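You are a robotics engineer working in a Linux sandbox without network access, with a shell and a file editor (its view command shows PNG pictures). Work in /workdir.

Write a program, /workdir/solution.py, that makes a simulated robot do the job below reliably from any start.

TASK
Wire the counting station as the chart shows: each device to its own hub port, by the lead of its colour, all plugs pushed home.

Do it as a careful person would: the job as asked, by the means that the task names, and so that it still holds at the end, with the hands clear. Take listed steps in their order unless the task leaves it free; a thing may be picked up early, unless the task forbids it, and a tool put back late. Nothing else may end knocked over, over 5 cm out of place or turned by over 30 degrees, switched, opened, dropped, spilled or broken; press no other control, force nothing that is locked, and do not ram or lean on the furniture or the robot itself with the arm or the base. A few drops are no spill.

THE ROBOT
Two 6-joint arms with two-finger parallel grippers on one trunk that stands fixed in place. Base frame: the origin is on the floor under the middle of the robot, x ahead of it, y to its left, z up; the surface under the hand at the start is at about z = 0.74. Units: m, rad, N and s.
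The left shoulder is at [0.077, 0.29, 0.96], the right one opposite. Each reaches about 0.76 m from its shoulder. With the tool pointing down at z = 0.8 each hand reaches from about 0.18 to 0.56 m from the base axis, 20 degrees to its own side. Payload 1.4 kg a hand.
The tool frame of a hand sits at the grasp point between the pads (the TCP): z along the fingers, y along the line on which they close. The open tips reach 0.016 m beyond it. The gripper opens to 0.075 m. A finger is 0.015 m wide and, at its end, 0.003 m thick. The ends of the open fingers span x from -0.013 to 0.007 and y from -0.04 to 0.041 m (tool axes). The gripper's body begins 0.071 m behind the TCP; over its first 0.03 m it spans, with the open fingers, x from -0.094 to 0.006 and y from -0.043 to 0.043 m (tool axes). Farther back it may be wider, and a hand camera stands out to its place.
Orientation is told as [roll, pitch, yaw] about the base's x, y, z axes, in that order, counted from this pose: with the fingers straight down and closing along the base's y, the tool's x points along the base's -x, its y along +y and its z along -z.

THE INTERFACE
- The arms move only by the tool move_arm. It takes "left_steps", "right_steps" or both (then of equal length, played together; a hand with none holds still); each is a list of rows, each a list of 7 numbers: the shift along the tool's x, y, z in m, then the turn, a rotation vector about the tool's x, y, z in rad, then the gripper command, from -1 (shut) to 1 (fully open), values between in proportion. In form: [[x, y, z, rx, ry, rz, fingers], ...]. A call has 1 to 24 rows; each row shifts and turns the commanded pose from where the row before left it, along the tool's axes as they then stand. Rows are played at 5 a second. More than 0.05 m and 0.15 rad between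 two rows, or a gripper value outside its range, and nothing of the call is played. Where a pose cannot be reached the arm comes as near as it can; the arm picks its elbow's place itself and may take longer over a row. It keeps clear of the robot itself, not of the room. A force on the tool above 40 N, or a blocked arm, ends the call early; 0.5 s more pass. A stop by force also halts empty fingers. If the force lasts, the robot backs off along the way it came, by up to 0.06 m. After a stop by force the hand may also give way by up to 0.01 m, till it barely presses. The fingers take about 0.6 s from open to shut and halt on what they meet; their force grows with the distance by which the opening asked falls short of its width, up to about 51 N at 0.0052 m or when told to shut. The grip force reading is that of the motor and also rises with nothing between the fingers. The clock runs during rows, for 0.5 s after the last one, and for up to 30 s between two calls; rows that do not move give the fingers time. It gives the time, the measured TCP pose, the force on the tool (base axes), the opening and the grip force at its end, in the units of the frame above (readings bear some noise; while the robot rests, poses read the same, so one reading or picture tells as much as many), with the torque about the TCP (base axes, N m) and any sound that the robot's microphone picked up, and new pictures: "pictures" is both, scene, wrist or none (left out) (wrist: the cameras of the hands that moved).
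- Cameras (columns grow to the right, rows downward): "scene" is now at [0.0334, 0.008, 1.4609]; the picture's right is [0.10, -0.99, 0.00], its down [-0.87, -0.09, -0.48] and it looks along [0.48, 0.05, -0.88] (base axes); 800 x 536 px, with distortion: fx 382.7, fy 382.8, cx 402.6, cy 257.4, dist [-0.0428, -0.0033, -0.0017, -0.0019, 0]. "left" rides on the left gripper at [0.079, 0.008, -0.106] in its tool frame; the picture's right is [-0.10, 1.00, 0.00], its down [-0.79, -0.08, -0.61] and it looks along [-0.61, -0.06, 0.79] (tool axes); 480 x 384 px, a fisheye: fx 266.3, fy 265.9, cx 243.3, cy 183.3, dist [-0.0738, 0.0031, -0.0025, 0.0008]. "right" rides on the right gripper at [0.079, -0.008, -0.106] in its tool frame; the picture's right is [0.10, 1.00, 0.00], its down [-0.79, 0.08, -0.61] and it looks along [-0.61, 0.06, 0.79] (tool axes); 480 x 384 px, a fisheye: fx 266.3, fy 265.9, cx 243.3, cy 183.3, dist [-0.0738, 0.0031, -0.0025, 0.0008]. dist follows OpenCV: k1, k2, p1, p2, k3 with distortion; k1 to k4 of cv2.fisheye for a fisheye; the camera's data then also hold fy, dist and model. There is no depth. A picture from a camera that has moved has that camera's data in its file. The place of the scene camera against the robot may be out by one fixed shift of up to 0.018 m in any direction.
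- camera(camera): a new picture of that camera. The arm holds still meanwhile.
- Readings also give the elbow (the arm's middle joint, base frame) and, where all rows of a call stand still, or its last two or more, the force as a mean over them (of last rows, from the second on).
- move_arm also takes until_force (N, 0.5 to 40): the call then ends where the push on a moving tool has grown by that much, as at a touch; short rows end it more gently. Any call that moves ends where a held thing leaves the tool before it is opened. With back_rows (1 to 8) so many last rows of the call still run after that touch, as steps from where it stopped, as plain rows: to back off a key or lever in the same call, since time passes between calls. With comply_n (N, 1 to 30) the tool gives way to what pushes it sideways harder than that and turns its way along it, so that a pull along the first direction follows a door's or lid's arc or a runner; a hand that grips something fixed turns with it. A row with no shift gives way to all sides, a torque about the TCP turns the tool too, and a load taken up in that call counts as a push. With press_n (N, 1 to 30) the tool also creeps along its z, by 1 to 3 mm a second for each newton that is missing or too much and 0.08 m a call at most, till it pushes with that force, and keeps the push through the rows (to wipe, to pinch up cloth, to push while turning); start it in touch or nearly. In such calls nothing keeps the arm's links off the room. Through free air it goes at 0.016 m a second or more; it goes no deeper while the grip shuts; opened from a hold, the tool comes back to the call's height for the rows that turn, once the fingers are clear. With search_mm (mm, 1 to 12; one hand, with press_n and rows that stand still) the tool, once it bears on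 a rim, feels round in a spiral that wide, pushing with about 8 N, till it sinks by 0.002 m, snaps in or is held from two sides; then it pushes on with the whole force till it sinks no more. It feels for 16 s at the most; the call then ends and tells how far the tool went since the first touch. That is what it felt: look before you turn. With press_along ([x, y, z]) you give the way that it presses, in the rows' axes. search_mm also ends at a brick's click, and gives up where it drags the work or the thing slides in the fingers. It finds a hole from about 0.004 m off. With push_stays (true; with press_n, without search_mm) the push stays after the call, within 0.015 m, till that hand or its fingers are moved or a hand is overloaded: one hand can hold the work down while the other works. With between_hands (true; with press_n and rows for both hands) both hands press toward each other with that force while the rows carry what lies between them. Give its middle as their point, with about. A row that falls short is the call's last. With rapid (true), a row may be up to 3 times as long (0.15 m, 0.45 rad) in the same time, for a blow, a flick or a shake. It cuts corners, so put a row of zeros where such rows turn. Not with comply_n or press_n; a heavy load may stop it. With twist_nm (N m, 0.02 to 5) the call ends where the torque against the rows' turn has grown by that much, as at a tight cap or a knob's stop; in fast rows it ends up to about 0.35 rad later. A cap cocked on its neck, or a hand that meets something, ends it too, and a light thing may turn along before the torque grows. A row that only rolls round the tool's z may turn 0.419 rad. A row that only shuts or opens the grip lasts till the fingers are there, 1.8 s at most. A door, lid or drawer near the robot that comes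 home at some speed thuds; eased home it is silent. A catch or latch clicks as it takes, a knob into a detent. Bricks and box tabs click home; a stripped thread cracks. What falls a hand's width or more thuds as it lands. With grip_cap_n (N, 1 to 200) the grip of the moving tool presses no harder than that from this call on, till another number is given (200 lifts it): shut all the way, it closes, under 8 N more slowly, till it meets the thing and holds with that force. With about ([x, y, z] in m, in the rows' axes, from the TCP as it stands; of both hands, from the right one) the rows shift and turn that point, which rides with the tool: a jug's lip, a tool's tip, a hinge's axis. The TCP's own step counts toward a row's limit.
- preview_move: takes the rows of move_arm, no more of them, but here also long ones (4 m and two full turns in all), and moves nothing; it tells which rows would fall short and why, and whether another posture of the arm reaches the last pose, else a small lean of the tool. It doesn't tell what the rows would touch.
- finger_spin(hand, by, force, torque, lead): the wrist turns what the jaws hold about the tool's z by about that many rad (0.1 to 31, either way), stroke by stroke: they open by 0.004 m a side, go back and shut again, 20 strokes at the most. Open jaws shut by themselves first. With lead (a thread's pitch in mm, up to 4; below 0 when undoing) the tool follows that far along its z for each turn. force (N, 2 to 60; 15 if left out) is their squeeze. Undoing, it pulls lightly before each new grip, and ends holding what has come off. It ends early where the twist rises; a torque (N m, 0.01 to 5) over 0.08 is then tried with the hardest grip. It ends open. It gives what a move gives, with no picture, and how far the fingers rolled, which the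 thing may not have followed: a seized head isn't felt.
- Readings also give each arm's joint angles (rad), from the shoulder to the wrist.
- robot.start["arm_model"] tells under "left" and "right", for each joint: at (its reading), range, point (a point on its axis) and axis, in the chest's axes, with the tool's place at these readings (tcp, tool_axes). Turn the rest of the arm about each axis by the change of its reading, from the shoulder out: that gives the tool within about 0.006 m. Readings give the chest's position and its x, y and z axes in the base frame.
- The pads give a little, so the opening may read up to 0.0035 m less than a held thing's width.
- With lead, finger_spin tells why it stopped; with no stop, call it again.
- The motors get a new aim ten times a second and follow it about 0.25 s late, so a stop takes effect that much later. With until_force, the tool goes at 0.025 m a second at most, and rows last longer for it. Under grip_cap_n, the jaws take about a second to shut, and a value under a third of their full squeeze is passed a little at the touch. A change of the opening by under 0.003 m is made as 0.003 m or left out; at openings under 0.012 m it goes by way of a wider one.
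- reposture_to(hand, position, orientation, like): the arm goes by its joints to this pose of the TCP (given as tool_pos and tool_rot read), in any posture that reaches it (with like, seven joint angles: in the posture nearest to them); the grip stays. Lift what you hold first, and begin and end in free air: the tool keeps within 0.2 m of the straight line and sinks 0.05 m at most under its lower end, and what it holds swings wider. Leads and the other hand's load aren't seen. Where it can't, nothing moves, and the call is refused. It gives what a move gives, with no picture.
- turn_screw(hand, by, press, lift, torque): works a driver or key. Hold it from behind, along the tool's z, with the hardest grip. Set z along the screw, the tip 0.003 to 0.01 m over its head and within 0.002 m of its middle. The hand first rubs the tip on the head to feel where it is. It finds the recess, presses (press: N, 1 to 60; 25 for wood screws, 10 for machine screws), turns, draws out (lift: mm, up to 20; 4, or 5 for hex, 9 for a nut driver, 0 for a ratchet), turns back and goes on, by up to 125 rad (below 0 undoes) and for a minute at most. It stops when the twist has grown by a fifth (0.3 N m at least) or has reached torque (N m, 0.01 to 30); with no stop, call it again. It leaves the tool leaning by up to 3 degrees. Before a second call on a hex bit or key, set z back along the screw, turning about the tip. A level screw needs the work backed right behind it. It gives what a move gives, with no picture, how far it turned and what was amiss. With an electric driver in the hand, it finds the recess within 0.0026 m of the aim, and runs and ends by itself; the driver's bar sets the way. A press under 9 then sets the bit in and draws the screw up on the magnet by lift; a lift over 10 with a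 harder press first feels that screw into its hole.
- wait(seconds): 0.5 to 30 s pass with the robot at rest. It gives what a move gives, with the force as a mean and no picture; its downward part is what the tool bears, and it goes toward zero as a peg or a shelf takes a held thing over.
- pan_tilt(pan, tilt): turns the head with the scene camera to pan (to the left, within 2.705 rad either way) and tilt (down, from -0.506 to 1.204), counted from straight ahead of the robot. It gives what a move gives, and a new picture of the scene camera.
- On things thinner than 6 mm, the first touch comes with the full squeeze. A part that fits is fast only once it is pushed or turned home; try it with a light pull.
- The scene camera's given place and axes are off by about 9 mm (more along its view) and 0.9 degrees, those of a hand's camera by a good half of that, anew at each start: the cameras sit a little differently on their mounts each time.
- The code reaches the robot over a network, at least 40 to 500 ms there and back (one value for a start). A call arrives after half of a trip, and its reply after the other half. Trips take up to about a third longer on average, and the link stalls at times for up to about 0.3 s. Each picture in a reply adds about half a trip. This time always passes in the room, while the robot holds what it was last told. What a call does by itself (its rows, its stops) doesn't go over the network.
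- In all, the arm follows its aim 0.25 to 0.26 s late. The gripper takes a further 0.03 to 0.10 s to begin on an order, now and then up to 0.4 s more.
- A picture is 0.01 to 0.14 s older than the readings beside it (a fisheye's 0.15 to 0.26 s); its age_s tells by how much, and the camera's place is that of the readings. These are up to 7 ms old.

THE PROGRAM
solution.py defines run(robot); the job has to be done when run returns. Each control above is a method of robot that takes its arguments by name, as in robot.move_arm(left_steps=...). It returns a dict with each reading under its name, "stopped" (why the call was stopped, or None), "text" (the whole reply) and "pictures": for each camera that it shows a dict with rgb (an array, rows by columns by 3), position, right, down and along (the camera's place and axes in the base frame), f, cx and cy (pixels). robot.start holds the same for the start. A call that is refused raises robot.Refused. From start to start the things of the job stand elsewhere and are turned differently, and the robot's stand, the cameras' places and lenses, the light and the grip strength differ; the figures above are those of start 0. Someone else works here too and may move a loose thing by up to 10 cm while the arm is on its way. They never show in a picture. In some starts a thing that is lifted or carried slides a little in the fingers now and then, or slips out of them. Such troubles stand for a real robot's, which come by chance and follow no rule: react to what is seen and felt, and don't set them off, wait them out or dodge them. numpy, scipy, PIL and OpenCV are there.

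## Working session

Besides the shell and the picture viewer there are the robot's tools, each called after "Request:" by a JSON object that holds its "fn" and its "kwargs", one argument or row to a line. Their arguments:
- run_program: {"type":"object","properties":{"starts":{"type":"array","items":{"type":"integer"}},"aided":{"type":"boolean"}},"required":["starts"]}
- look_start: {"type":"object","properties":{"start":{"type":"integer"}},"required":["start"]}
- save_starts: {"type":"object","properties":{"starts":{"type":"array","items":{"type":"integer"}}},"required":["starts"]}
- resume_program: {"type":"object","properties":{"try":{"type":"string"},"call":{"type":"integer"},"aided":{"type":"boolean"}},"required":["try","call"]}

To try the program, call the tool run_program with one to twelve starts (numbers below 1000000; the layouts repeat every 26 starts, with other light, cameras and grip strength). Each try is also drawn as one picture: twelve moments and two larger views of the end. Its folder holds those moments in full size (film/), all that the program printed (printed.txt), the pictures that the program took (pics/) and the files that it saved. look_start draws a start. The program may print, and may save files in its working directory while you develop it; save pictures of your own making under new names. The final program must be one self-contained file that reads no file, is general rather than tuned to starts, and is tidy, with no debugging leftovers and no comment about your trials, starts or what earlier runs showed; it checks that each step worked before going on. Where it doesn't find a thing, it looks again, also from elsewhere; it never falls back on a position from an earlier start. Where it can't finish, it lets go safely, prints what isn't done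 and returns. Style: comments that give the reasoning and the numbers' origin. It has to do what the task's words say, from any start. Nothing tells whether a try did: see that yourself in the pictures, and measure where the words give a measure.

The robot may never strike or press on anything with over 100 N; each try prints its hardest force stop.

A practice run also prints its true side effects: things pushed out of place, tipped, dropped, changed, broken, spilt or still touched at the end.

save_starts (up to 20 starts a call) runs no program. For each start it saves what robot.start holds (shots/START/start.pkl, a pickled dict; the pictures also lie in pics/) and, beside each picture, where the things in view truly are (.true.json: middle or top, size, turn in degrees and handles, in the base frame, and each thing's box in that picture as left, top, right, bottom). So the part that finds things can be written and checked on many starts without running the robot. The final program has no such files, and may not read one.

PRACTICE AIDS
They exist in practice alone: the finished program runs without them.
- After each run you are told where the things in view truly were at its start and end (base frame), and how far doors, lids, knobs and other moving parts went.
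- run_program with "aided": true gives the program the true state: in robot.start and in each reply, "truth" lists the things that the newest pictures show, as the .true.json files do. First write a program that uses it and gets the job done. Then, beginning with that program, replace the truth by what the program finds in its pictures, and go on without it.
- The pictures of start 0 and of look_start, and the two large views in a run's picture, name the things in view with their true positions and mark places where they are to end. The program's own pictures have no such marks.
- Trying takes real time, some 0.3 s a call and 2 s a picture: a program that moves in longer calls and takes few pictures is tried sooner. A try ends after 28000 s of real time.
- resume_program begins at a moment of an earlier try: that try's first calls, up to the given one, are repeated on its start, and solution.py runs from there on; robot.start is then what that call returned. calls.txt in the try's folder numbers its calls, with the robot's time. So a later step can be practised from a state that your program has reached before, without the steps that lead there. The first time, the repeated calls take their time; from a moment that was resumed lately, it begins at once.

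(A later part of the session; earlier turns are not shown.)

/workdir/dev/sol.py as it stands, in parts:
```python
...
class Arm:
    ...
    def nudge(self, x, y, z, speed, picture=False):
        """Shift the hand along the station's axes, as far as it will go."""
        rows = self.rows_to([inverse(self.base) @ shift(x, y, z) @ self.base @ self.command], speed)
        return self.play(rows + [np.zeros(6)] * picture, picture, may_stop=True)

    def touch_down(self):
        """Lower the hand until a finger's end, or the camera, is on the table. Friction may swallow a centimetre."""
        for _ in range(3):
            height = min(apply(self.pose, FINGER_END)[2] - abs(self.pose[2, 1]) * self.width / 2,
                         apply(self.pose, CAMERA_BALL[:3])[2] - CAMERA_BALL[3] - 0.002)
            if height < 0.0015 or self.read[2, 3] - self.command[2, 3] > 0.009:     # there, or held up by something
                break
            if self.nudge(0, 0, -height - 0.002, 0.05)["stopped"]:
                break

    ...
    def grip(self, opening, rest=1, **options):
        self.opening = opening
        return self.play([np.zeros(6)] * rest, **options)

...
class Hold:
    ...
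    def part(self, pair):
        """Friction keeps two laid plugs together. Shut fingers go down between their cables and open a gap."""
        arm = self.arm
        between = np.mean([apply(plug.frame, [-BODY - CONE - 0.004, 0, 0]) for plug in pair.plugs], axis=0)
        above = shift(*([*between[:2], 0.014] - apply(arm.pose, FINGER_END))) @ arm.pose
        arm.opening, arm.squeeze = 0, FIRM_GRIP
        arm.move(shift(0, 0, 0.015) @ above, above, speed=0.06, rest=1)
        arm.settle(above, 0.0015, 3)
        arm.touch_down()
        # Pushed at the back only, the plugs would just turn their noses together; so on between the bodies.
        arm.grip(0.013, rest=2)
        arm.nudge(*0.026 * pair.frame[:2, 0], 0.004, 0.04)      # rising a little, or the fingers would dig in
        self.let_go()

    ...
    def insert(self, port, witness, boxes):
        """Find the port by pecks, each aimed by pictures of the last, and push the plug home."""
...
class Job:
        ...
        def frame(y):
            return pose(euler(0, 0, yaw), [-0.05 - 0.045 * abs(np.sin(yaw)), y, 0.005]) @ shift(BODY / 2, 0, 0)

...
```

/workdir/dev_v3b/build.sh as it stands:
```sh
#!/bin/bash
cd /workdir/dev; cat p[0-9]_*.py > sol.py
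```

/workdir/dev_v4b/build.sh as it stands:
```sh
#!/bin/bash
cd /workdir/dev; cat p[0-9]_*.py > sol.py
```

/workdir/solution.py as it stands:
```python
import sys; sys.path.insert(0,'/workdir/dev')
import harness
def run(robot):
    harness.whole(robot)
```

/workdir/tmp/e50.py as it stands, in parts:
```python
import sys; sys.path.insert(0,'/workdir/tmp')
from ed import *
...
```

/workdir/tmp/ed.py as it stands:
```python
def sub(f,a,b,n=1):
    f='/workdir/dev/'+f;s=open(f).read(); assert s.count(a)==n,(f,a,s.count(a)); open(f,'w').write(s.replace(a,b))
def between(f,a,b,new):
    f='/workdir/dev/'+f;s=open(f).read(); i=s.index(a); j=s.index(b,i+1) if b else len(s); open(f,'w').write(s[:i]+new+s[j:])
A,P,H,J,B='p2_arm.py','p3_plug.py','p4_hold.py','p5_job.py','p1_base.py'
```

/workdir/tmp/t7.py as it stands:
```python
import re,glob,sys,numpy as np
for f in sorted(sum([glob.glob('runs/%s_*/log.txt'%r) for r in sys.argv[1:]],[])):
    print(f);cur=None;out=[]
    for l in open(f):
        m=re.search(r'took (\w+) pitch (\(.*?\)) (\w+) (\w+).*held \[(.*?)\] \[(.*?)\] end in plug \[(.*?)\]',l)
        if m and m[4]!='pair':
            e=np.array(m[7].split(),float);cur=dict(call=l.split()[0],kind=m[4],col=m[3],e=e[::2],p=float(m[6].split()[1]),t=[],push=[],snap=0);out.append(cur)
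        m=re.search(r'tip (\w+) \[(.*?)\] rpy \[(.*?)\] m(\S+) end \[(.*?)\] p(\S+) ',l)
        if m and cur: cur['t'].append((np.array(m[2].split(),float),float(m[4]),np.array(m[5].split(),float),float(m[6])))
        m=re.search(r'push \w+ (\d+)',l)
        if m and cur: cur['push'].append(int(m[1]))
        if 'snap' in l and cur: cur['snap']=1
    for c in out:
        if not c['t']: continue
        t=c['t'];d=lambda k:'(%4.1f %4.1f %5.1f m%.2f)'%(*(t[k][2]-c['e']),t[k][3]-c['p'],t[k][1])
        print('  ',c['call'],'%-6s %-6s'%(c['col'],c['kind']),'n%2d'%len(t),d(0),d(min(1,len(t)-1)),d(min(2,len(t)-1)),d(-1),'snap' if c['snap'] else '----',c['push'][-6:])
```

Request:
{"fn": "run_program", "kwargs": {
  "starts": [36,55,15,14,79,80,82,83]
}}

```text
start 36: the program ran to its end; ended at 914 s after 393 calls; force stops 0; side effects: none; picture: runs/044_start36/film.png
truly, at the start (base frame, m): green lead middle [0.442, 0.389, 0.742]; green flat plug middle [0.31, 0.333, 0.745], turned 87.0 degrees; green barrel plug middle [0.313, 0.381, 0.745], turned 86.0 degrees; blue lead middle [0.432, -0.169, 0.742]; blue flat plug middle [0.38, -0.097, 0.745], turned 33.0 degrees; blue jack plug middle [0.419, -0.069, 0.745], turned 33.0 degrees; red lead middle [0.418, 0.247, 0.742]; red flat plug middle [0.391, 0.159, 0.745], turned 146.0 degrees; red square plug middle [0.35, 0.184, 0.746], turned 146.0 degrees; yellow lead middle [0.527, -0.425, 0.742]; yellow flat plug middle [0.395, -0.448, 0.745], turned 89.0 degrees; yellow slim plug middle [0.397, -0.4, 0.744], turned 89.0 degrees
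truly, at the end (base frame, m): green lead middle [0.353, 0.18, 0.759]; green flat plug middle [0.446, 0.032, 0.776], turned -90.0 degrees; green barrel plug middle [0.446, 0.325, 0.776], turned -90.0 degrees; blue lead middle [0.375, 0.133, 0.761]; blue flat plug middle [0.446, 0.076, 0.776], turned -90.0 degrees; blue jack plug middle [0.448, 0.19, 0.776], turned -90.0 degrees; red lead middle [0.361, -0.107, 0.76]; red flat plug middle [0.446, -0.056, 0.776], turned -90.0 degrees; red square plug middle [0.448, -0.155, 0.776], turned -90.0 degrees; yellow lead middle [0.335, -0.146, 0.756]; yellow flat plug middle [0.446, -0.012, 0.775], turned -90.0 degrees; yellow slim plug middle [0.445, -0.28, 0.776], turned -90.0 degrees; blank block middle [0.378, -0.591, 0.75], turned -13.0 degrees; letter f block middle [0.376, -0.649, 0.752], turned -78.0 degrees; figure five block middle [0.436, -0.591, 0.752], turned -84.0 degrees; letter r block middle [0.439, -0.644, 0.752], turned -76.0 degrees

start 55: the program ran to its end; ended at 948 s after 413 calls; force stops 0; side effects: none; picture: runs/044_start55/film.png
truly, at the start (base frame, m): green lead middle [0.515, 0.461, 0.742]; green flat plug middle [0.387, 0.405, 0.745], turned 104.0 degrees; green barrel plug middle [0.376, 0.452, 0.745], turned 104.0 degrees; blue lead middle [0.372, -0.198, 0.742]; blue flat plug middle [0.365, -0.103, 0.745], turned -10.0 degrees; blue jack plug middle [0.413, -0.11, 0.745], turned -10.0 degrees; red lead middle [0.398, 0.213, 0.742]; red flat plug middle [0.415, 0.123, 0.745], turned 176.0 degrees; red square plug middle [0.367, 0.125, 0.746], turned 176.0 degrees; yellow lead middle [0.55, -0.385, 0.742]; yellow flat plug middle [0.436, -0.454,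 0.745], turned 111.0 degrees; yellow slim plug middle [0.42, -0.409, 0.744], turned 111.0 degrees
truly, at the end (base frame, m): green lead middle [0.352, 0.179, 0.758]; green flat plug middle [0.446, 0.032, 0.776], turned -90.0 degrees; green barrel plug middle [0.446, 0.325, 0.776], turned -90.0 degrees; blue lead middle [0.37, 0.134, 0.76]; blue flat plug middle [0.446, 0.076, 0.776], turned -90.0 degrees; blue jack plug middle [0.448, 0.19, 0.776], turned -90.0 degrees; red lead middle [0.361, -0.105, 0.76]; red flat plug middle [0.446, -0.056, 0.776], turned -90.0 degrees; red square plug middle [0.448, -0.155, 0.776], turned -90.0 degrees; yellow lead middle [0.335, -0.146, 0.756]; yellow flat plug middle [0.446, -0.012, 0.775], turned -90.0 degrees; yellow slim plug middle [0.445, -0.28, 0.776], turned -90.0 degrees; blank block middle [0.378, -0.591, 0.75], turned -13.0 degrees; letter f block middle [0.376, -0.649, 0.752], turned -78.0 degrees; figure five block middle [0.436, -0.591, 0.752], turned -84.0 degrees; letter r block middle [0.439, -0.644, 0.752], turned -76.0 degrees

start 15: the program ran to its end; ended at 773 s after 380 calls; force stops 1, the hardest at 40 N; side effects: none; picture: runs/044_start15/film.png
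truly, at the start (base frame, m): green lead middle [0.485, 0.415, 0.742]; green flat plug middle [0.39, 0.312, 0.745], turned 125.0 degrees; green barrel plug middle [0.363, 0.351, 0.745], turned 125.0 degrees; blue lead middle [0.375, -0.241, 0.742]; blue flat plug middle [0.351, -0.148, 0.745], turned 0.0 degrees; blue jack plug middle [0.399, -0.146, 0.745], turned 0.0 degrees; red lead middle [0.393, 0.188, 0.742]; red flat plug middle [0.411, 0.098, 0.745], turned 176.0 degrees; red square plug middle [0.363, 0.1, 0.746], turned 176.0 degrees; yellow lead middle [0.449, -0.367, 0.742]; yellow flat plug middle [0.329, -0.408, 0.745], turned 110.0 degrees; yellow slim plug middle [0.314, -0.362, 0.744], turned 110.0 degrees; wiring chart middle [0.7, -0.112, 0.873], turned -84.0 degrees
truly, at the end (base frame, m): green lead middle [0.352, 0.177, 0.757]; green flat plug middle [0.446, 0.032, 0.775], turned -90.0 degrees; green barrel plug middle [0.446, 0.325, 0.775], turned -90.0 degrees; blue lead middle [0.37, 0.135, 0.76]; blue flat plug middle [0.446, 0.076, 0.775], turned -91.0 degrees; blue jack plug middle [0.448, 0.19, 0.776], turned -90.0 degrees; red lead middle [0.361, -0.106, 0.76]; red flat plug middle [0.446, -0.056, 0.776], turned -90.0 degrees; red square plug middle [0.448, -0.155, 0.776], turned -89.0 degrees; yellow lead middle [0.335, -0.14, 0.756]; yellow flat plug middle [0.446, -0.012, 0.776], turned -90.0 degrees; yellow slim plug middle [0.445, -0.28, 0.776], turned -90.0 degrees; blank block middle [0.378, -0.591, 0.75], turned -13.0 degrees; letter f block middle [0.376, -0.649, 0.752], turned -78.0 degrees; figure five block middle [0.436, -0.591, 0.752], turned -84.0 degrees; letter r block middle [0.439, -0.644, 0.752], turned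 -76.0 degrees

start 14: the program ran to its end; ended at 732 s after 369 calls; force stops 0; side effects: none; picture: runs/044_start14/film.png
truly, at the start (base frame, m): green lead middle [0.545, 0.47, 0.742]; green flat plug middle [0.406, 0.454, 0.745], turned 87.0 degrees; green barrel plug middle [0.408, 0.502, 0.745], turned 87.0 degrees; blue lead middle [0.321, -0.07, 0.742]; blue flat plug middle [0.305, 0.024, 0.745], turned -5.0 degrees; blue jack plug middle [0.353, 0.023, 0.745], turned -5.0 degrees; red lead middle [0.405, 0.224, 0.742]; red flat plug middle [0.379, 0.136, 0.745], turned 148.0 degrees; red square plug middle [0.338, 0.16, 0.746], turned 148.0 degrees; yellow lead middle [0.51, -0.446, 0.742]; yellow flat plug middle [0.381, -0.479, 0.745], turned 94.0 degrees; yellow slim plug middle [0.379, -0.431, 0.744], turned 94.0 degrees
truly, at the end (base frame, m): green lead middle [0.353, 0.179, 0.757]; green flat plug middle [0.446, 0.032, 0.776], turned -90.0 degrees; green barrel plug middle [0.446, 0.325, 0.776], turned -90.0 degrees; blue lead middle [0.37, 0.134, 0.76]; blue flat plug middle [0.446, 0.076, 0.776], turned -90.0 degrees; blue jack plug middle [0.448, 0.19, 0.776], turned -90.0 degrees; red lead middle [0.361, -0.106, 0.76]; red flat plug middle [0.446, -0.056, 0.775], turned -90.0 degrees; red square plug middle [0.448, -0.155, 0.776], turned -90.0 degrees; yellow lead middle [0.335, -0.146, 0.757]; yellow flat plug middle [0.446, -0.012, 0.776], turned -90.0 degrees; yellow slim plug middle [0.445, -0.28, 0.776], turned -90.0 degrees; blank block middle [0.378, -0.591, 0.75], turned -13.0 degrees; letter f block middle [0.376, -0.649, 0.752], turned -78.0 degrees; figure five block middle [0.436, -0.591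, 0.752], turned -84.0 degrees; letter r block middle [0.439, -0.644, 0.752], turned -76.0 degrees

start 79: the program ran to its end; ended at 757 s after 359 calls; force stops 0; side effects: none; picture: runs/044_start79/film.png
truly, at the start (base frame, m): green lead middle [0.523, 0.374, 0.742]; green flat plug middle [0.384, 0.393, 0.745], turned 72.0 degrees; green barrel plug middle [0.399, 0.439, 0.745], turned 72.0 degrees; blue lead middle [0.329, -0.183, 0.742]; blue flat plug middle [0.299, -0.093, 0.745], turned 4.0 degrees; blue jack plug middle [0.346, -0.087, 0.745], turned 4.0 degrees; red lead middle [0.375, 0.154, 0.742]; red flat plug middle [0.342, 0.068, 0.745], turned 144.0 degrees; red square plug middle [0.302, 0.094, 0.746], turned 144.0 degrees; yellow lead middle [0.5, -0.469, 0.742]; yellow flat plug middle [0.37, -0.5, 0.745], turned 93.0 degrees; yellow slim plug middle [0.369, -0.452, 0.744], turned 93.0 degrees
truly, at the end (base frame, m): green lead middle [0.353, 0.129, 0.757]; green flat plug middle [0.446, -0.018, 0.776], turned -90.0 degrees; green barrel plug middle [0.446, 0.275, 0.776], turned -90.0 degrees; blue lead middle [0.37, 0.084, 0.76]; blue flat plug middle [0.446, 0.026, 0.776], turned -90.0 degrees; blue jack plug middle [0.448, 0.14, 0.776], turned -90.0 degrees; red lead middle [0.36, -0.155, 0.762]; red flat plug middle [0.446, -0.106, 0.776], turned -90.0 degrees; red square plug middle [0.448, -0.205, 0.776], turned -90.0 degrees; yellow lead middle [0.335, -0.196, 0.756]; yellow flat plug middle [0.446, -0.062, 0.775], turned -90.0 degrees; yellow slim plug middle [0.445, -0.33, 0.776], turned -90.0 degrees; blank block middle [0.378, -0.641, 0.75], turned -13.0 degrees; figure five block middle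 [0.436, -0.641, 0.752], turned -84.0 degrees; letter f block middle [0.376, -0.699, 0.752], turned -78.0 degrees; letter r block middle [0.439, -0.694, 0.752], turned -76.0 degrees

start 80: the program ran to its end; ended at 781 s after 389 calls; force stops 0; side effects: none; picture: runs/044_start80/film.png
truly, at the start (base frame, m): green lead middle [0.492, 0.402, 0.742]; green flat plug middle [0.383, 0.317, 0.745], turned 80.0 degrees; green barrel plug middle [0.391, 0.364, 0.745], turned 80.0 degrees; blue lead middle [0.373, -0.084, 0.742]; blue flat plug middle [0.307, -0.016, 0.745], turned 29.0 degrees; blue jack plug middle [0.348, 0.01, 0.745], turned 29.0 degrees; red lead middle [0.379, 0.167, 0.742]; red flat plug middle [0.349, 0.081, 0.745], turned 145.0 degrees; red square plug middle [0.308, 0.107, 0.746], turned 145.0 degrees; yellow lead middle [0.463, -0.378, 0.742]; yellow flat plug middle [0.354, -0.44, 0.745], turned 123.0 degrees; yellow slim plug middle [0.329, -0.399, 0.744], turned 123.0 degrees; wiring chart middle [0.71, 0.078, 0.873], turned -107.0 degrees
truly, at the end (base frame, m): green lead middle [0.361, 0.174, 0.761]; green flat plug middle [0.446, 0.032, 0.776], turned -90.0 degrees; green barrel plug middle [0.446, 0.325, 0.777], turned -90.0 degrees; blue lead middle [0.37, 0.134, 0.76]; blue flat plug middle [0.446, 0.076, 0.776], turned -90.0 degrees; blue jack plug middle [0.447, 0.19, 0.776], turned -90.0 degrees; red lead middle [0.361, -0.105, 0.759]; red flat plug middle [0.446, -0.056, 0.775], turned -90.0 degrees; red square plug middle [0.448, -0.155, 0.776], turned -90.0 degrees; yellow lead middle [0.335, -0.14, 0.756]; yellow flat plug middle [0.446, -0.012, 0.775], turned -90.0 degrees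; yellow slim plug middle [0.444, -0.28, 0.776], turned -90.0 degrees; blank block middle [0.378, -0.591, 0.75], turned -13.0 degrees; letter f block middle [0.376, -0.649, 0.752], turned -78.0 degrees; figure five block middle [0.436, -0.591, 0.752], turned -84.0 degrees; figure seven block middle [0.374, -0.707, 0.752], turned -87.0 degrees

start 82: the program ran to its end; ended at 869 s after 413 calls; force stops 1, the hardest at 40 N; side effects: none; picture: runs/044_start82/film.png
truly, at the start (base frame, m): green lead middle [0.548, 0.398, 0.742]; green flat plug middle [0.405, 0.407, 0.745], turned 59.0 degrees; green barrel plug middle [0.429, 0.449, 0.745], turned 59.0 degrees; blue lead middle [0.424, -0.251, 0.742]; blue flat plug middle [0.376, -0.169, 0.745], turned 16.0 degrees; blue jack plug middle [0.421, -0.153, 0.745], turned 16.0 degrees; red lead middle [0.318, 0.162, 0.742]; red flat plug middle [0.349, 0.075, 0.745], turned -176.0 degrees; red square plug middle [0.301, 0.069, 0.746], turned -176.0 degrees; yellow lead middle [0.445, -0.327, 0.745]; yellow flat plug middle [0.374, -0.299, 0.745], turned 128.0 degrees; yellow slim plug middle [0.346, -0.261, 0.744], turned 128.0 degrees
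truly, at the end (base frame, m): green lead middle [0.355, 0.18, 0.758]; green flat plug middle [0.446, 0.032, 0.776], turned -90.0 degrees; green barrel plug middle [0.446, 0.325, 0.776], turned -90.0 degrees; blue lead middle [0.371, 0.134, 0.759]; blue flat plug middle [0.446, 0.076, 0.775], turned -90.0 degrees; blue jack plug middle [0.448, 0.19, 0.776], turned -90.0 degrees; red lead middle [0.36, -0.104, 0.762]; red flat plug middle [0.446, -0.056, 0.776], turned -90.0 degrees; red square plug middle [0.448, -0.155, 0.776], turned -91.0 degrees; yellow lead middle [0.409, -0.095, 0.777]; yellow flat plug middle [0.446, -0.012, 0.776], turned -90.0 degrees; yellow slim plug middle [0.445, -0.279, 0.776], turned -92.0 degrees; blank block middle [0.378, -0.591, 0.75], turned -13.0 degrees; letter f block middle [0.376, -0.649, 0.752], turned -78.0 degrees; figure five block middle [0.436, -0.591, 0.752], turned -84.0 degrees; letter r block middle [0.439, -0.644, 0.752], turned -76.0 degrees

start 83: the program ran to its end; ended at 925 s after 390 calls; force stops 1, the hardest at 40 N; side effects: none; picture: runs/044_start83/film.png
truly, at the start (base frame, m): green lead middle [0.59, 0.441, 0.742]; green flat plug middle [0.457, 0.399, 0.745], turned 98.0 degrees; green barrel plug middle [0.45, 0.447, 0.745], turned 98.0 degrees; blue lead middle [0.348, -0.149, 0.742]; blue flat plug middle [0.296, -0.069, 0.745], turned 19.0 degrees; blue jack plug middle [0.341, -0.051, 0.745], turned 19.0 degrees; red lead middle [0.395, 0.203, 0.742]; red flat plug middle [0.374, 0.114, 0.745], turned 151.0 degrees; red square plug middle [0.331, 0.135, 0.746], turned 151.0 degrees; yellow lead middle [0.43, -0.342, 0.742]; yellow flat plug middle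 [0.309, -0.336, 0.745], turned 97.0 degrees; yellow slim plug middle [0.305, -0.288, 0.744], turned 97.0 degrees
truly, at the end (base frame, m): green lead middle [0.352, 0.18, 0.757]; green flat plug middle [0.446, 0.032, 0.775], turned -90.0 degrees; green barrel plug middle [0.446, 0.325, 0.776], turned -90.0 degrees; blue lead middle [0.37, 0.134, 0.759]; blue flat plug middle [0.446, 0.076, 0.775], turned -90.0 degrees; blue jack plug middle [0.448, 0.19, 0.776], turned -90.0 degrees; red lead middle [0.361, -0.105, 0.761]; red flat plug middle [0.446, -0.056, 0.776], turned -90.0 degrees; red square plug middle [0.448, -0.155, 0.776], turned -90.0 degrees; yellow lead middle [0.337, -0.137, 0.756]; yellow flat plug middle [0.446, -0.012, 0.775], turned -90.0 degrees; yellow slim plug middle [0.445, -0.28, 0.776], turned -90.0 degrees; blank block middle [0.378, -0.591, 0.75], turned -13.0 degrees; letter f block middle [0.376, -0.649, 0.752], turned -78.0 degrees; figure five block middle [0.436, -0.591, 0.752], turned -84.0 degrees; letter r block middle [0.439, -0.644, 0.752], turned -76.0 degrees
```

```bash
cd /workdir; python3 tmp/t20.py 044; grep -n -B4 -A2 "force on\|Setback" runs/044_*/log.txt | cut -c1-210; python3 tmp/t7.py 044 | grep "slim\|runs\|----" | cut -c1-170
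```

```text
blue flat      n  8 take-hover  0.66±0.52 take-head -0.58±0.45 | off x -1.58±0.55 z  0.51±0.39 | corr -0.20 slope -0.21  resid -2.24±0.83 corr_head 0.08| believed [-17.68  -4.38]±[0.42 0.35] final [-19.25  -3.86]±[0.73 0.35]
blue jack      n  8 take-hover  0.63±0.68 take-head -0.26±1.16 | off x -2.76±0.96 z  1.59±1.02 | corr -0.49 slope -0.69  resid -3.39±1.42 corr_head -0.22| believed [-16.95  -5.46]±[0.58 1.17] final [-19.71  -3.87]±[1.04 0.36]
green barrel   n  8 take-hover  0.38±0.72 take-head -0.08±1.53 | off x -1.73±0.97 z  1.62±1.07 | corr -0.68 slope -0.93  resid -2.11±1.55 corr_head 0.41| believed [-17.2   -4.94]±[0.55 1.19] final [-18.93  -3.31]±[1.07 0.48]
green flat     n  8 take-hover  0.61±0.50 take-head -1.13±1.23 | off x  0.57±1.26 z -0.29±0.82 | corr 0.55 slope 1.38  resid -0.04±1.07 corr_head 0.92| believed [-17.12  -3.51]±[0.84 1.19] final [-16.55  -3.8 ]±[1.28 0.47]
red flat       n  8 take-hover -0.04±0.10 take-head -1.01±0.85 | off x -0.91±1.03 z -0.01±0.40 | corr -0.70 slope -7.48  resid -0.88±1.10 corr_head 0.53| believed [-17.27  -3.89]±[0.95 0.64] final [-18.19  -3.9 ]±[1.05 0.44]
red square     n  8 take-hover  0.01±0.03 take-head -0.87±0.62 | off x -1.19±1.35 z -0.14±0.61 | corr 0.33 slope 12.98  resid -1.20±1.34 corr_head 0.80| believed [-16.8   -5.09]±[1.13 0.67] final [-17.99  -5.22]±[1.31 0.24]
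yellow flat    n  8 take-hover  0.10±0.38 take-head -2.15±0.67 | off x -1.52±0.69 z -0.09±0.43 | corr 0.26 slope 0.48  resid -1.62±0.70 corr_head -0.04| believed [-16.49  -3.9 ]±[0.54 0.32] final [-18.01  -3.99]±[0.88 0.33]
yellow slim    n  8 take-hover -0.16±0.30 take-head -2.40±0.92 | off x -1.82±1.08 z  0.51±0.53 | corr -0.11 slope -0.39  resid -1.66±1.15 corr_head 0.46| believed [-17.07  -3.51]±[0.3  0.43] final [-18.9  -3. ]±[1.2  0.16]
None           n 64 take-hover  0.27±0.56 take-head -1.06±1.26 | off x -1.37±1.35 z  0.46±1.00 | corr -0.07 slope -0.17  resid -1.64±1.50 corr_head 0.18| believed [-17.07  -4.33]±[0.79 1.08] final [-18.44  -3.87]±[1.42 0.71]
runs/044_start15/log.txt-87- 184   372   hover yellow slim(-148,-373,-160) s0 f0.00 m0.97 tilt -0 off [-0.6  0.5  0. ] marks 243
runs/044_start15/log.txt-88- 184   372   pair yellow pair(-139,-396,-160) s0 f0.00 m0.97 w 63.6 gap 33.4 True
runs/044_start15/log.txt-89- 188   383   took right pitch (0, True, 0) yellow pair(-140,-396,-160) s0 f0.00 m0.94 w 29.6 held [15.6  0.  11. ] [179.9   0.2   0. ] end in plug [-10.6   0.   -5. ]
runs/044_start15/log.txt-90- 188   383   carry right pair [ -93.6 -257.4   29. ] [   0.     0.  -105.5] (0.2,)
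runs/044_start15/log.txt:91: 192   395    ! move_arm stopped in row 2 (right hand): the force on the tool passed its limit at 40 N (the readings are from after the stop); the commanded pose is now the measured 
runs/044_start15/log.txt-92- 195   399   part yellow flat^8( -99,-256,  75) s0 f0.00 m0.84 yellow slim^17( -84,-257,  76) s0 f0.00 m0.90 gap 1.2
runs/044_start15/log.txt-93- 205   414 SURVEY home [1, 2, 5, 6]
--
runs/044_start82/log.txt-149- 331   699   pair green pair( -76, 343, -59) s0 f0.00 m0.88 w 53.5 gap 25.9 True
runs/044_start82/log.txt-150- 335   711   took left pitch (-0.6, False, 0) green pair( -76, 343, -59) s0 f0.00 m0.67 w 27.1 held [-9.9  0.  21.4] [179.9 -34.2 180. ] end in plug [-15.4   0.   -3.9]
runs/044_start82/log.txt-151- 335   711   carry left pair [-77.6 354.5  29. ] [  0.  -34.4 -28.6] (0.1,)
runs/044_start82/log.txt-152- 340   720   part green flat( -73, 360, -31) s0 f0.00 m0.72 green barrel( -78, 347, -28) s0 f0.00 m0.80 gap 0.1
runs/044_start82/log.txt:153: 343   724    ! move_arm stopped in row 2 (left hand): the force on the tool passed its limit at 40 N (the readings are from after the stop); the commanded pose is now the measured 
runs/044_start82/log.txt-154- 351   734 SURVEY home [1, 2, 4, 5, 6, 7]
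runs/044_start82/log.txt-155- 351   734   sees radi green flat( -50, 361, -31) s485 f0.76 m0.92 green barrel( -85, 332, -32) s302 f0.70 m0.77
--
runs/044_start83/log.txt-101- 211   504   pair yellow pair( -90,-248,  76) s0 f0.00 m0.96 w 60.8 gap 30.8 True
runs/044_start83/log.txt-102- 215   517   took right pitch (-0.3, False, 0) yellow pair( -91,-249,  75) s0 f0.00 m0.94 w 29.4 held [-10.2   0.   17.1] [-179.8  -17.1 -180. ] end in plug [-14.9  -0.   -3.4]
runs/044_start83/log.txt-103- 215   517   carry right pair [ -73.3 -257.3   29.8] [  0.  -17.2  28.6] (0.1,)
runs/044_start83/log.txt-104- 220   527   part yellow flat^-11( -77,-252,  28) s0 f0.00 m0.77 yellow slim^6( -67,-265,  34) s0 f0.00 m0.78 gap 0.2
runs/044_start83/log.txt:105: 223   533    ! move_arm stopped in row 2 (right hand): the force on the tool passed its limit at 40 N (the readings are from after the stop); the commanded pose is now the measured
runs/044_start83/log.txt-106- 231   544 SURVEY home [1, 2, 5, 6]
runs/044_start83/log.txt-107- 231   544   sees radi yellow flat( -61,-231,  31) s557 f0.89 m0.91 yellow slim( -46,-261,  39) s458 f0.89 m0.93
runs/044_start14/log.txt
   232 yellow slim   n 4 (-0.6  1.4  -0.6 m0.73) (-0.6  1.4  -0.6 m0.44) (-0.7  2.0  -0.9 m0.81) (-0.7  1.8  -0.9 m0.77) snap [12, 19]
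runs/044_start15/log.txt
   232 yellow slim   n 4 (-2.0  1.0  -1.8 m0.87) (-2.4  0.7  -1.8 m0.84) (-2.4  0.8  -2.0 m0.85) (-2.4  1.0  -1.9 m0.89) snap [12, 19]
runs/044_start36/log.txt
   257 yellow slim   n 4 (-1.5  0.9  -3.2 m0.85) (-2.1  1.0  -3.1 m0.92) (-2.2  1.1  -3.0 m0.85) (-2.2  1.2  -3.4 m0.83) snap [12, 19]
runs/044_start55/log.txt
   253 yellow slim   n 5 (-2.5  0.7  -0.9 m0.85) (-2.8  0.8  -1.8 m0.85) (-2.9  0.8  -2.0 m0.86) (-2.9  1.0  -2.1 m0.87) snap [12, 19, 25]
runs/044_start79/log.txt
   231 yellow slim   n 4 (-2.9  0.0  -0.4 m0.89) (-3.3  0.1  -0.1 m0.93) (-3.4  0.1  -0.1 m0.89) (-3.4  0.1  -0.1 m0.86) snap [12, 19]
runs/044_start80/log.txt
   236 yellow slim   n 4 (-0.7 -0.2  -3.8 m0.84) (-1.0  0.0  -3.5 m0.86) (-1.1 -0.1  -3.1 m0.87) (-1.1 -0.4  -2.9 m0.83) snap [12, 19]
runs/044_start82/log.txt
   253 yellow slim   n 6 (-2.4 -0.2  -2.4 m0.85) (-2.4 -0.3  -2.9 m0.68) (-2.5  0.1  -2.8 m0.75) (-2.6  0.2  -3.3 m0.74) snap [12, 12, 19]
runs/044_start83/log.txt
   238 yellow slim   n 4 ( 0.1  1.0  -2.5 m0.82) ( 0.0  0.4  -2.3 m0.83) (-0.1  0.3  -2.5 m0.73) (-0.1  0.3  -2.0 m0.81) snap [12, 19]
```

View /workdir/runs/044_start82/film.png

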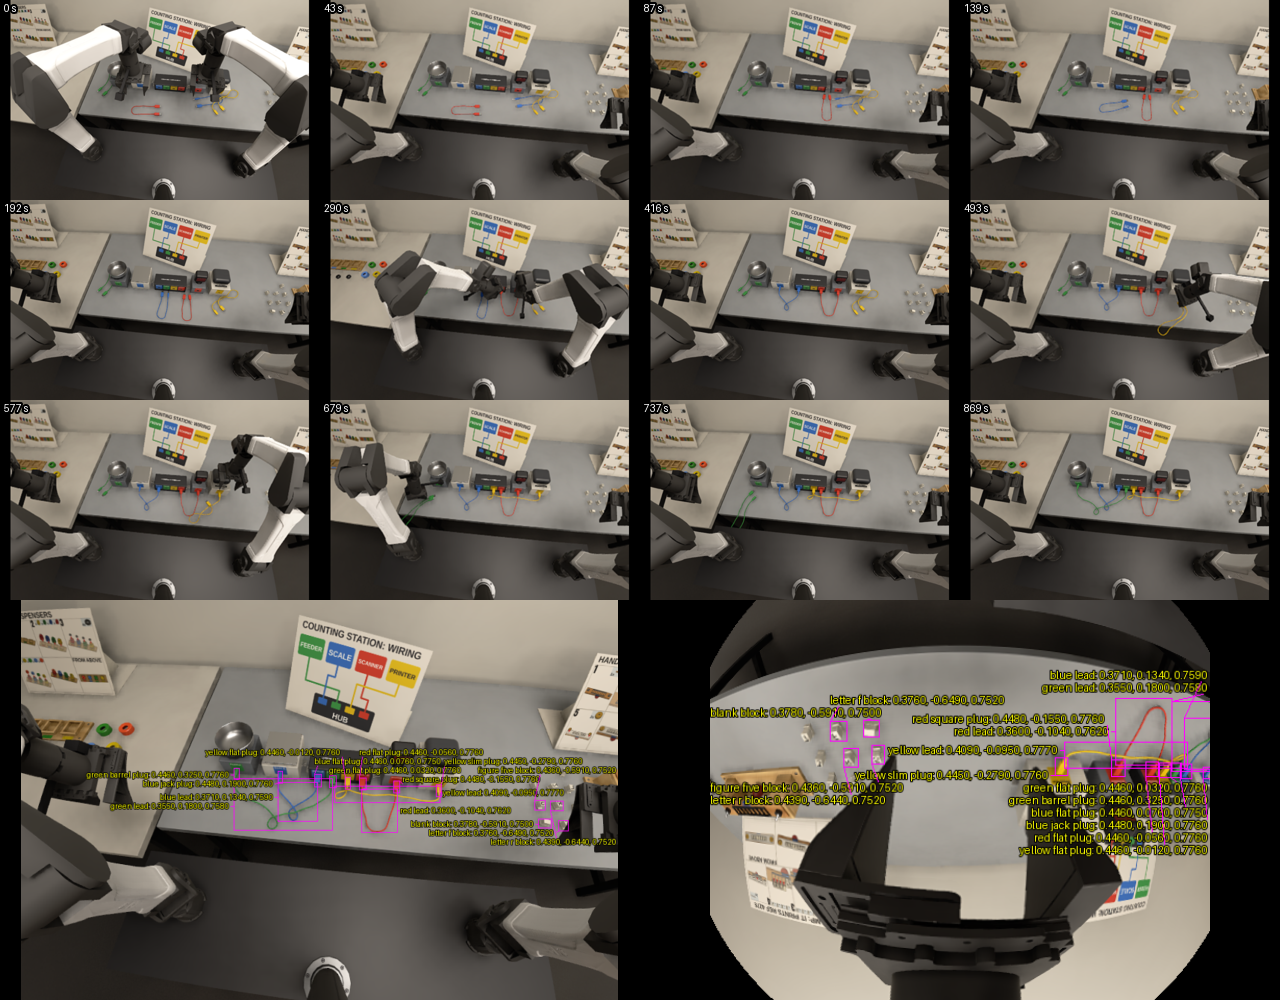

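```bash
cd /workdir; sed -n 1,3p runs/044_start82/calls.txt | cut -c1-300; for a in "82 338 347" "83 218 227" "15 188 196"; do set -- $a; echo == $1; sed -n "$2,$3p" runs/044_start$1/calls.txt | cut -c1-330; done; sed -n 314,324p runs/043_start61/calls.txt | cut -c1-330
```

```text
1 2.5 s move_arm
2 3.4 s reposture_to
3 6.1 s move_arm
== 82
338 716.7 s move_arm
339 718.0 s move_arm
340 719.5 s move_arm
341 721.9 s move_arm
342 722.8 s move_arm
343 724.1 s move_arm
344 725.3 s wait
345 726.5 s move_arm
346 728.0 s move_arm
347 729.3 s move_arm
== 83
218 523.9 s move_arm
219 525.4 s move_arm
220 527.1 s move_arm
221 529.9 s move_arm
222 531.0 s move_arm
223 532.6 s move_arm
224 534.0 s wait
225 535.5 s move_arm
226 537.2 s move_arm
227 538.8 s move_arm
== 15
188 383.2 s move_arm
189 388.8 s move_arm
190 391.2 s move_arm
191 394.1 s move_arm
192 395.4 s move_arm
193 396.5 s wait
194 397.5 s move_arm
195 398.9 s move_arm
196 401.4 s move_arm
314 672.9 s move_arm
315 673.9 s move_arm
316 675.0 s move_arm
317 675.9 s move_arm
318 677.2 s move_arm
319 678.7 s move_arm
320 679.6 s move_arm
321 680.8 s wait
322 682.1 s move_arm
323 684.7 s move_arm
324 685.6 s reposture_to
```

```bash
cd /workdir; cat tmp/res.sh; ls runs/044_start83 | grep cp_ | tr '\n' ' '; sed -n 95,106p runs/044_start83/log.txt | cut -c1-160; grep -c "force on" runs/04[0134]_*/log.txt | grep -v ":0"; grep -h -B1 "force on" runs/04[01]_*/log.txt | cut -c1-150
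```

```text
#!/bin/bash
# res.sh RUN CALL "code"
cat > /workdir/solution.py <<EOF
import sys; sys.path.insert(0,'/workdir/dev')
from harness import *
def run(robot):
    try:
        job=start(robot,'/workdir/runs/$1/cp_$(printf %03d $2).pkl');L={l.colour:l for l in job.leads}
        $3
    finally: finish()
EOF
cp_020.pkl cp_021.pkl cp_042.pkl cp_043.pkl cp_064.pkl cp_065.pkl cp_066.pkl cp_093.pkl cp_124.pkl cp_159.pkl cp_189.pkl cp_210.pkl cp_231.pkl cp_232.pkl cp_259.pkl cp_286.pkl cp_308.pkl cp_327.pkl cp_328.pkl cp_354.pkl  194   463   carry right pair [ -93.6 -257.4   29. ] [   0.     0.  -105.5] (0.2,)
 200   479   part yellow flat(-100,-258,  74) s0 f0.00 m0.64 yellow slim^-25( -84,-257,  76) s0 f0.00 m0.93 gap 0.0
 210   496 SURVEY home [1, 2, 5, 6]
 210   496   sees radi yellow flat(-110,-242,  77) s552 f0.85 m0.93 yellow slim( -66,-253,  73) s421 f0.81 m0.90
 211   504   hover yellow flat(-111,-242,  78) s0 f0.00 m0.96 tilt -1 off [-1.   0.6  0.1] marks 142
 211   504   hover yellow slim^4( -67,-254,  74) s0 f0.00 m0.97 tilt 0 off [-1.2 -1.4  0.4] marks 142
 211   504   pair yellow pair( -90,-248,  76) s0 f0.00 m0.96 w 60.8 gap 30.8 True
 215   517   took right pitch (-0.3, False, 0) yellow pair( -91,-249,  75) s0 f0.00 m0.94 w 29.4 held [-10.2   0.   17.1] [-179.8  -17.1 -180. ] end in plug [-1
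 215   517   carry right pair [ -73.3 -257.3   29.8] [  0.  -17.2  28.6] (0.1,)
 220   527   part yellow flat^-11( -77,-252,  28) s0 f0.00 m0.77 yellow slim^6( -67,-265,  34) s0 f0.00 m0.78 gap 0.2
 223   533    ! move_arm stopped in row 2 (right hand): the force on the tool passed its limit at 40 N (the readings are from after the stop); the commanded pos
 231   544 SURVEY home [1, 2, 5, 6]
runs/040_start14/log.txt:3
runs/041_start36/log.txt:8
runs/043_start61/log.txt:1
runs/044_start15/log.txt:1
runs/044_start82/log.txt:1
runs/044_start83/log.txt:1
Setback: the tip does not find the port
 287   556    ! move_arm stopped in row 1 (right hand): the force on the tool passed its limit at 44 N (the readings are from after the stop); the com
--
Setback: the tip does not find the port
 349   690    ! move_arm stopped in row 1 (right hand): the force on the tool passed its limit at 56 N (the readings are from after the stop); the com
 350   691    ! move_arm stopped in row 2 (right hand): the force on the tool passed its limit at 47 N (the readings are from after the stop); the com
--
 398   914   detour right pitch -0.78 rev False lean 1 -> [ -80.6 -367.3   18.4] [ 18.5 -43.2 -64.1]
 399   919    ! move_arm stopped in row 14 (right hand): the force on the tool passed its limit at 40 N (the readings are from after the stop); the co
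Setback: the right arm stopped (stopped in row 14 (right hand): the force on the tool passed its limit at 40 N (the readings are from after the stop);
--
 424  1006   detour right pitch -0.78 rev False lean 1 -> [ -80.7 -367.3   18.3] [ 18.5 -43.2 -63.9]
 425  1012    ! move_arm stopped in row 14 (right hand): the force on the tool passed its limit at 40 N (the readings are from after the stop); the co
Setback: the right arm stopped (stopped in row 14 (right hand): the force on the tool passed its limit at 40 N (the readings are from after the stop);
--
 523  1380   sees fish yellow slim(  -8,-288,  -7) s313 f0.88 m0.45
 524  1385    ! move_arm stopped in row 12 (right hand): the force on the tool passed its limit at 40 N (the readings are from after the stop); the co
Setback: the right arm stopped (stopped in row 12 (right hand): the force on the tool passed its limit at 40 N (the readings are from after the stop);
--
 531  1409   sees fish yellow slim(  -7,-288,  -8) s312 f0.88 m0.44
 532  1413    ! move_arm stopped in row 12 (right hand): the force on the tool passed its limit at 40 N (the readings are from after the stop); the co
Setback: the right arm stopped (stopped in row 12 (right hand): the force on the tool passed its limit at 40 N (the readings are from after the stop);
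```

```bash
cd /workdir; bash tmp/res.sh 044_start83 210 "G['verb']=2; job.survey(); job.lay_out(L['yellow'])"; cat solution.py
```

```text
import sys; sys.path.insert(0,'/workdir/dev')
from harness import *
def run(robot):
    try:
        job=start(robot,'/workdir/runs/044_start83/cp_210.pkl');L={l.colour:l for l in job.leads}
        G['verb']=2; job.survey(); job.lay_out(L['yellow'])
    finally: finish()
```

Request:
{"fn": "resume_program", "kwargs": {
  "try": "044_start83",
  "call": 210
}}

```text
start 83: the program ran to its end; ended at 541 s after 18 calls; force stops 0; side effects: none; picture: runs/045_start83/film.png
truly, at the start (base frame, m): green lead middle [0.59, 0.441, 0.742]; green flat plug middle [0.457, 0.399, 0.745], turned 98.0 degrees; green barrel plug middle [0.45, 0.447, 0.745], turned 98.0 degrees; blue lead middle [0.348, -0.149, 0.742]; blue flat plug middle [0.296, -0.069, 0.745], turned 19.0 degrees; blue jack plug middle [0.341, -0.051, 0.745], turned 19.0 degrees; red lead middle [0.395, 0.203, 0.742]; red flat plug middle [0.374, 0.114, 0.745], turned 151.0 degrees; red square plug middle [0.331, 0.135, 0.746], turned 151.0 degrees; yellow lead middle [0.43, -0.342, 0.742]; yellow flat plug middle [0.309, -0.336, 0.745], turned 97.0 degrees; yellow slim plug middle [0.305, -0.288, 0.744], turned 97.0 degrees
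truly, at the end (base frame, m): green lead middle [0.59, 0.441, 0.742]; green flat plug middle [0.457, 0.399, 0.745], turned 98.0 degrees; green barrel plug middle [0.45, 0.447, 0.745], turned 98.0 degrees; blue lead middle [0.37, 0.134, 0.76]; blue flat plug middle [0.446, 0.076, 0.775], turned -90.0 degrees; blue jack plug middle [0.448, 0.19, 0.776], turned -90.0 degrees; red lead middle [0.361, -0.105, 0.761]; red flat plug middle [0.446, -0.056, 0.776], turned -90.0 degrees; red square plug middle [0.448, -0.155, 0.776], turned -90.0 degrees; yellow lead middle [0.28, -0.271, 0.74]; yellow flat plug middle [0.398, -0.223, 0.745], turned -61.0 degrees; yellow slim plug middle [0.414, -0.294, 0.744], turned -69.0 degrees; blank block middle [0.378, -0.591, 0.75], turned -13.0 degrees; figure five block middle [0.436, -0.591, 0.752], turned -84.0 degrees; letter e block middle [0.501, -0.591, 0.752], turned -84.0 degrees; letter r block middle [0.439, -0.644, 0.752], turned -76.0 degrees
```

```bash
cd /workdir; cut -c1-170 runs/045_start83/log.txt
```

```text
 211     0 SURVEY home [1, 2, 5, 6]
 211     0   sees radi yellow flat(-110,-242,  78) s555 f0.86 m0.94 yellow slim( -66,-253,  74) s412 f0.82 m0.85
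 212   505       r [ -89.4 -250.4   70.4] [ -0.4 -17.3  75.3] lag [-0.2 -0.3  2.5] F [-0.  -0.3  0.8] w 0.0728
 212   505   hover yellow flat(-111,-242,  78) s0 f0.00 m0.96 tilt -1 off [-0.8  0.3  0.2] marks 144
 212   505   hover yellow slim( -67,-254,  74) s0 f0.00 m0.98 tilt -0 off [-0.9 -1.1  0.3] marks 144
 212   505   pair yellow pair( -90,-248,  76) s0 f0.00 m0.96 w 60.7 gap 30.7 True
 213   508       r [ -88.5 -248.2   36.4] [ -0.3 -17.4  75.5] lag [1.6 1.2 4.6] F [-0.4 -0.2 -0.5] w 0.0728
 214   509       r [ -91.  -248.7   31.2] [  0.1 -17.   76. ] lag [0.8 0.8 3.1] F [-0.4 -0.4  0.6] w 0.0728
 215   510       r [ -89.7 -248.7   18.3] [ -0.  -17.2  76. ] lag [2.3 0.6 6.2] F [ 0.3 -0.   3.6] w 0.0728
 216   518       r [ -94.5 -248.1   17.4] [  1.2 -17.1  75.4] lag [-3.   1.8  5.6] F [-1.6 -0.3  4.3] w 0.0294
 216   518   took right pitch (-0.3, False, 0) yellow pair( -91,-249,  76) s0 f0.00 m0.95 w 29.4 held [-9.1  0.  16.5] [-180.   -17.2  180. ] end in plug [-13.7  -0.   -3
 216   518   carry right pair [ -73.3 -257.3   29.8] [  0.  -17.2  28.6] (0.1,)
 217   522       r [-108.5 -275.7   99.3] [  0.3 -17.1  29. ] lag [-0.1  0.2 -0.7] F [ 1.1  0.2 -0.4] w 0.0294
 218   524       r [ -76.  -259.5   30.1] [  0.1 -16.7  28.6] lag [-2.9 -1.1  0.4] F [-1.1  0.1  0.3] w 0.0294
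 219   526       r [ -72.7 -257.5   17. ] [  0.  -17.2  28.6] lag [0.6 1.  2.6] F [ 0.6 -0.7  3.2] w 0.0294
 220   527       r [ -70.9 -259.3   17.2] [ -0.5 -17.5  28.9] lag [ 2.6 -1.9  2.8] F [ 0.1 -0.9  2.1] w 0.0421
 221   529       r [ -73.6 -259.4   47.5] [ -0.2 -16.9  28.8] lag [-0.5 -2.1 -2. ] F [-0.6  0.  -0.7] w 0.0424
 221   529   part yellow flat( -78,-253,  29) s0 f0.00 m0.82 yellow slim( -66,-265,  34) s0 f0.00 m0.73 gap 1.5
 222   532       r [ -94.1 -272.4   32.6] [ -0.4 -16.7  28.6] lag [1.  0.5 1.8] F [-0.7 -0.3  0.3] w 0.0
 223   533       r [ -94.1 -272.7   31.2] [ -0.5 -16.8  28.6] lag [1.8 0.5 1.9] F [1.  0.9 0.8] w 0.0
 224   534       r [ -95.4 -273.1   17. ] [ -0.5 -16.8  28.6] lag [0.7 0.1 4.1] F [-1.6  0.1  4.9] w 0.0
 225   536       r [ -93.8 -273.4   17.4] [ -0.4 -17.2  28.7] lag [ 2.3 -0.2  4.5] F [-0.1 -0.1  2.3] w 0.013
 226   538       r [ -78.9 -265.2   18.1] [ -0.1 -15.6  28.4] lag [-5.  -4.6  1.8] F [-0.2 -0.2  0.2] w 0.013
 227   539       r [ -75.8 -264.    18.4] [ -0.5 -16.4  28.4] lag [-1.9 -3.4  2.1] F [-0.1  0.5  0.2] w 0.026
 228   541       r [ -75.1 -261.8   47.6] [ -0.5 -16.4  28.4] lag [-1.6 -1.3 -3.8] F [-0.5  0.6  0. ] w 0.026
 228   541 END home [1, 2, 5, 6] cpu 7 MB 150
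```

```bash
cd /workdir; cat > tmp/e51.py <<'E'
import sys; sys.path.insert(0,'/workdir/tmp')
from ed import *
sub(A,'''            if self.nudge(0, 0, -height - 0.002, 0.05)["stopped"]:
''','''            if self.nudge(0, 0, -height - 0.002, 0.025)["stopped"]:     # slowly, since the knock grows with the speed
''')
sub(H,'''        # Pushed at the back only, the plugs would just turn their noses together; so on between the bodies.
        arm.grip(0.013, rest=2)
        arm.nudge(*0.026 * pair.frame[:2, 0], 0.004, 0.04)      # rising a little, or the fingers would dig in
''','''        arm.opening = 0.013
        arm.nudge(0, 0, 0.003, 0.008)   # this takes the weight off the fingers, which would dig in as they slide
        # Pushed at the back only, the plugs would just turn their noses together; so on between the bodies.
        arm.nudge(*0.026 * pair.frame[:2, 0], 0.002, 0.04)
''')
E
python3 tmp/e51.py && bash dev/build.sh && awk 'length>120 {print FNR": "$0}' dev/sol.py; cp dev/sol.py solution.py; python3 -c "import ast;ast.parse(open('solution.py').read())"; grep -n "open(\|import " solution.py
```

```text
12:from collections import namedtuple
13:from copy import copy
14:from itertools import permutations, product
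16:import cv2
17:import numpy as np
18:from scipy.ndimage import map_coordinates
19:from scipy.spatial import cKDTree
20:from scipy.spatial.transform import Rotation
```

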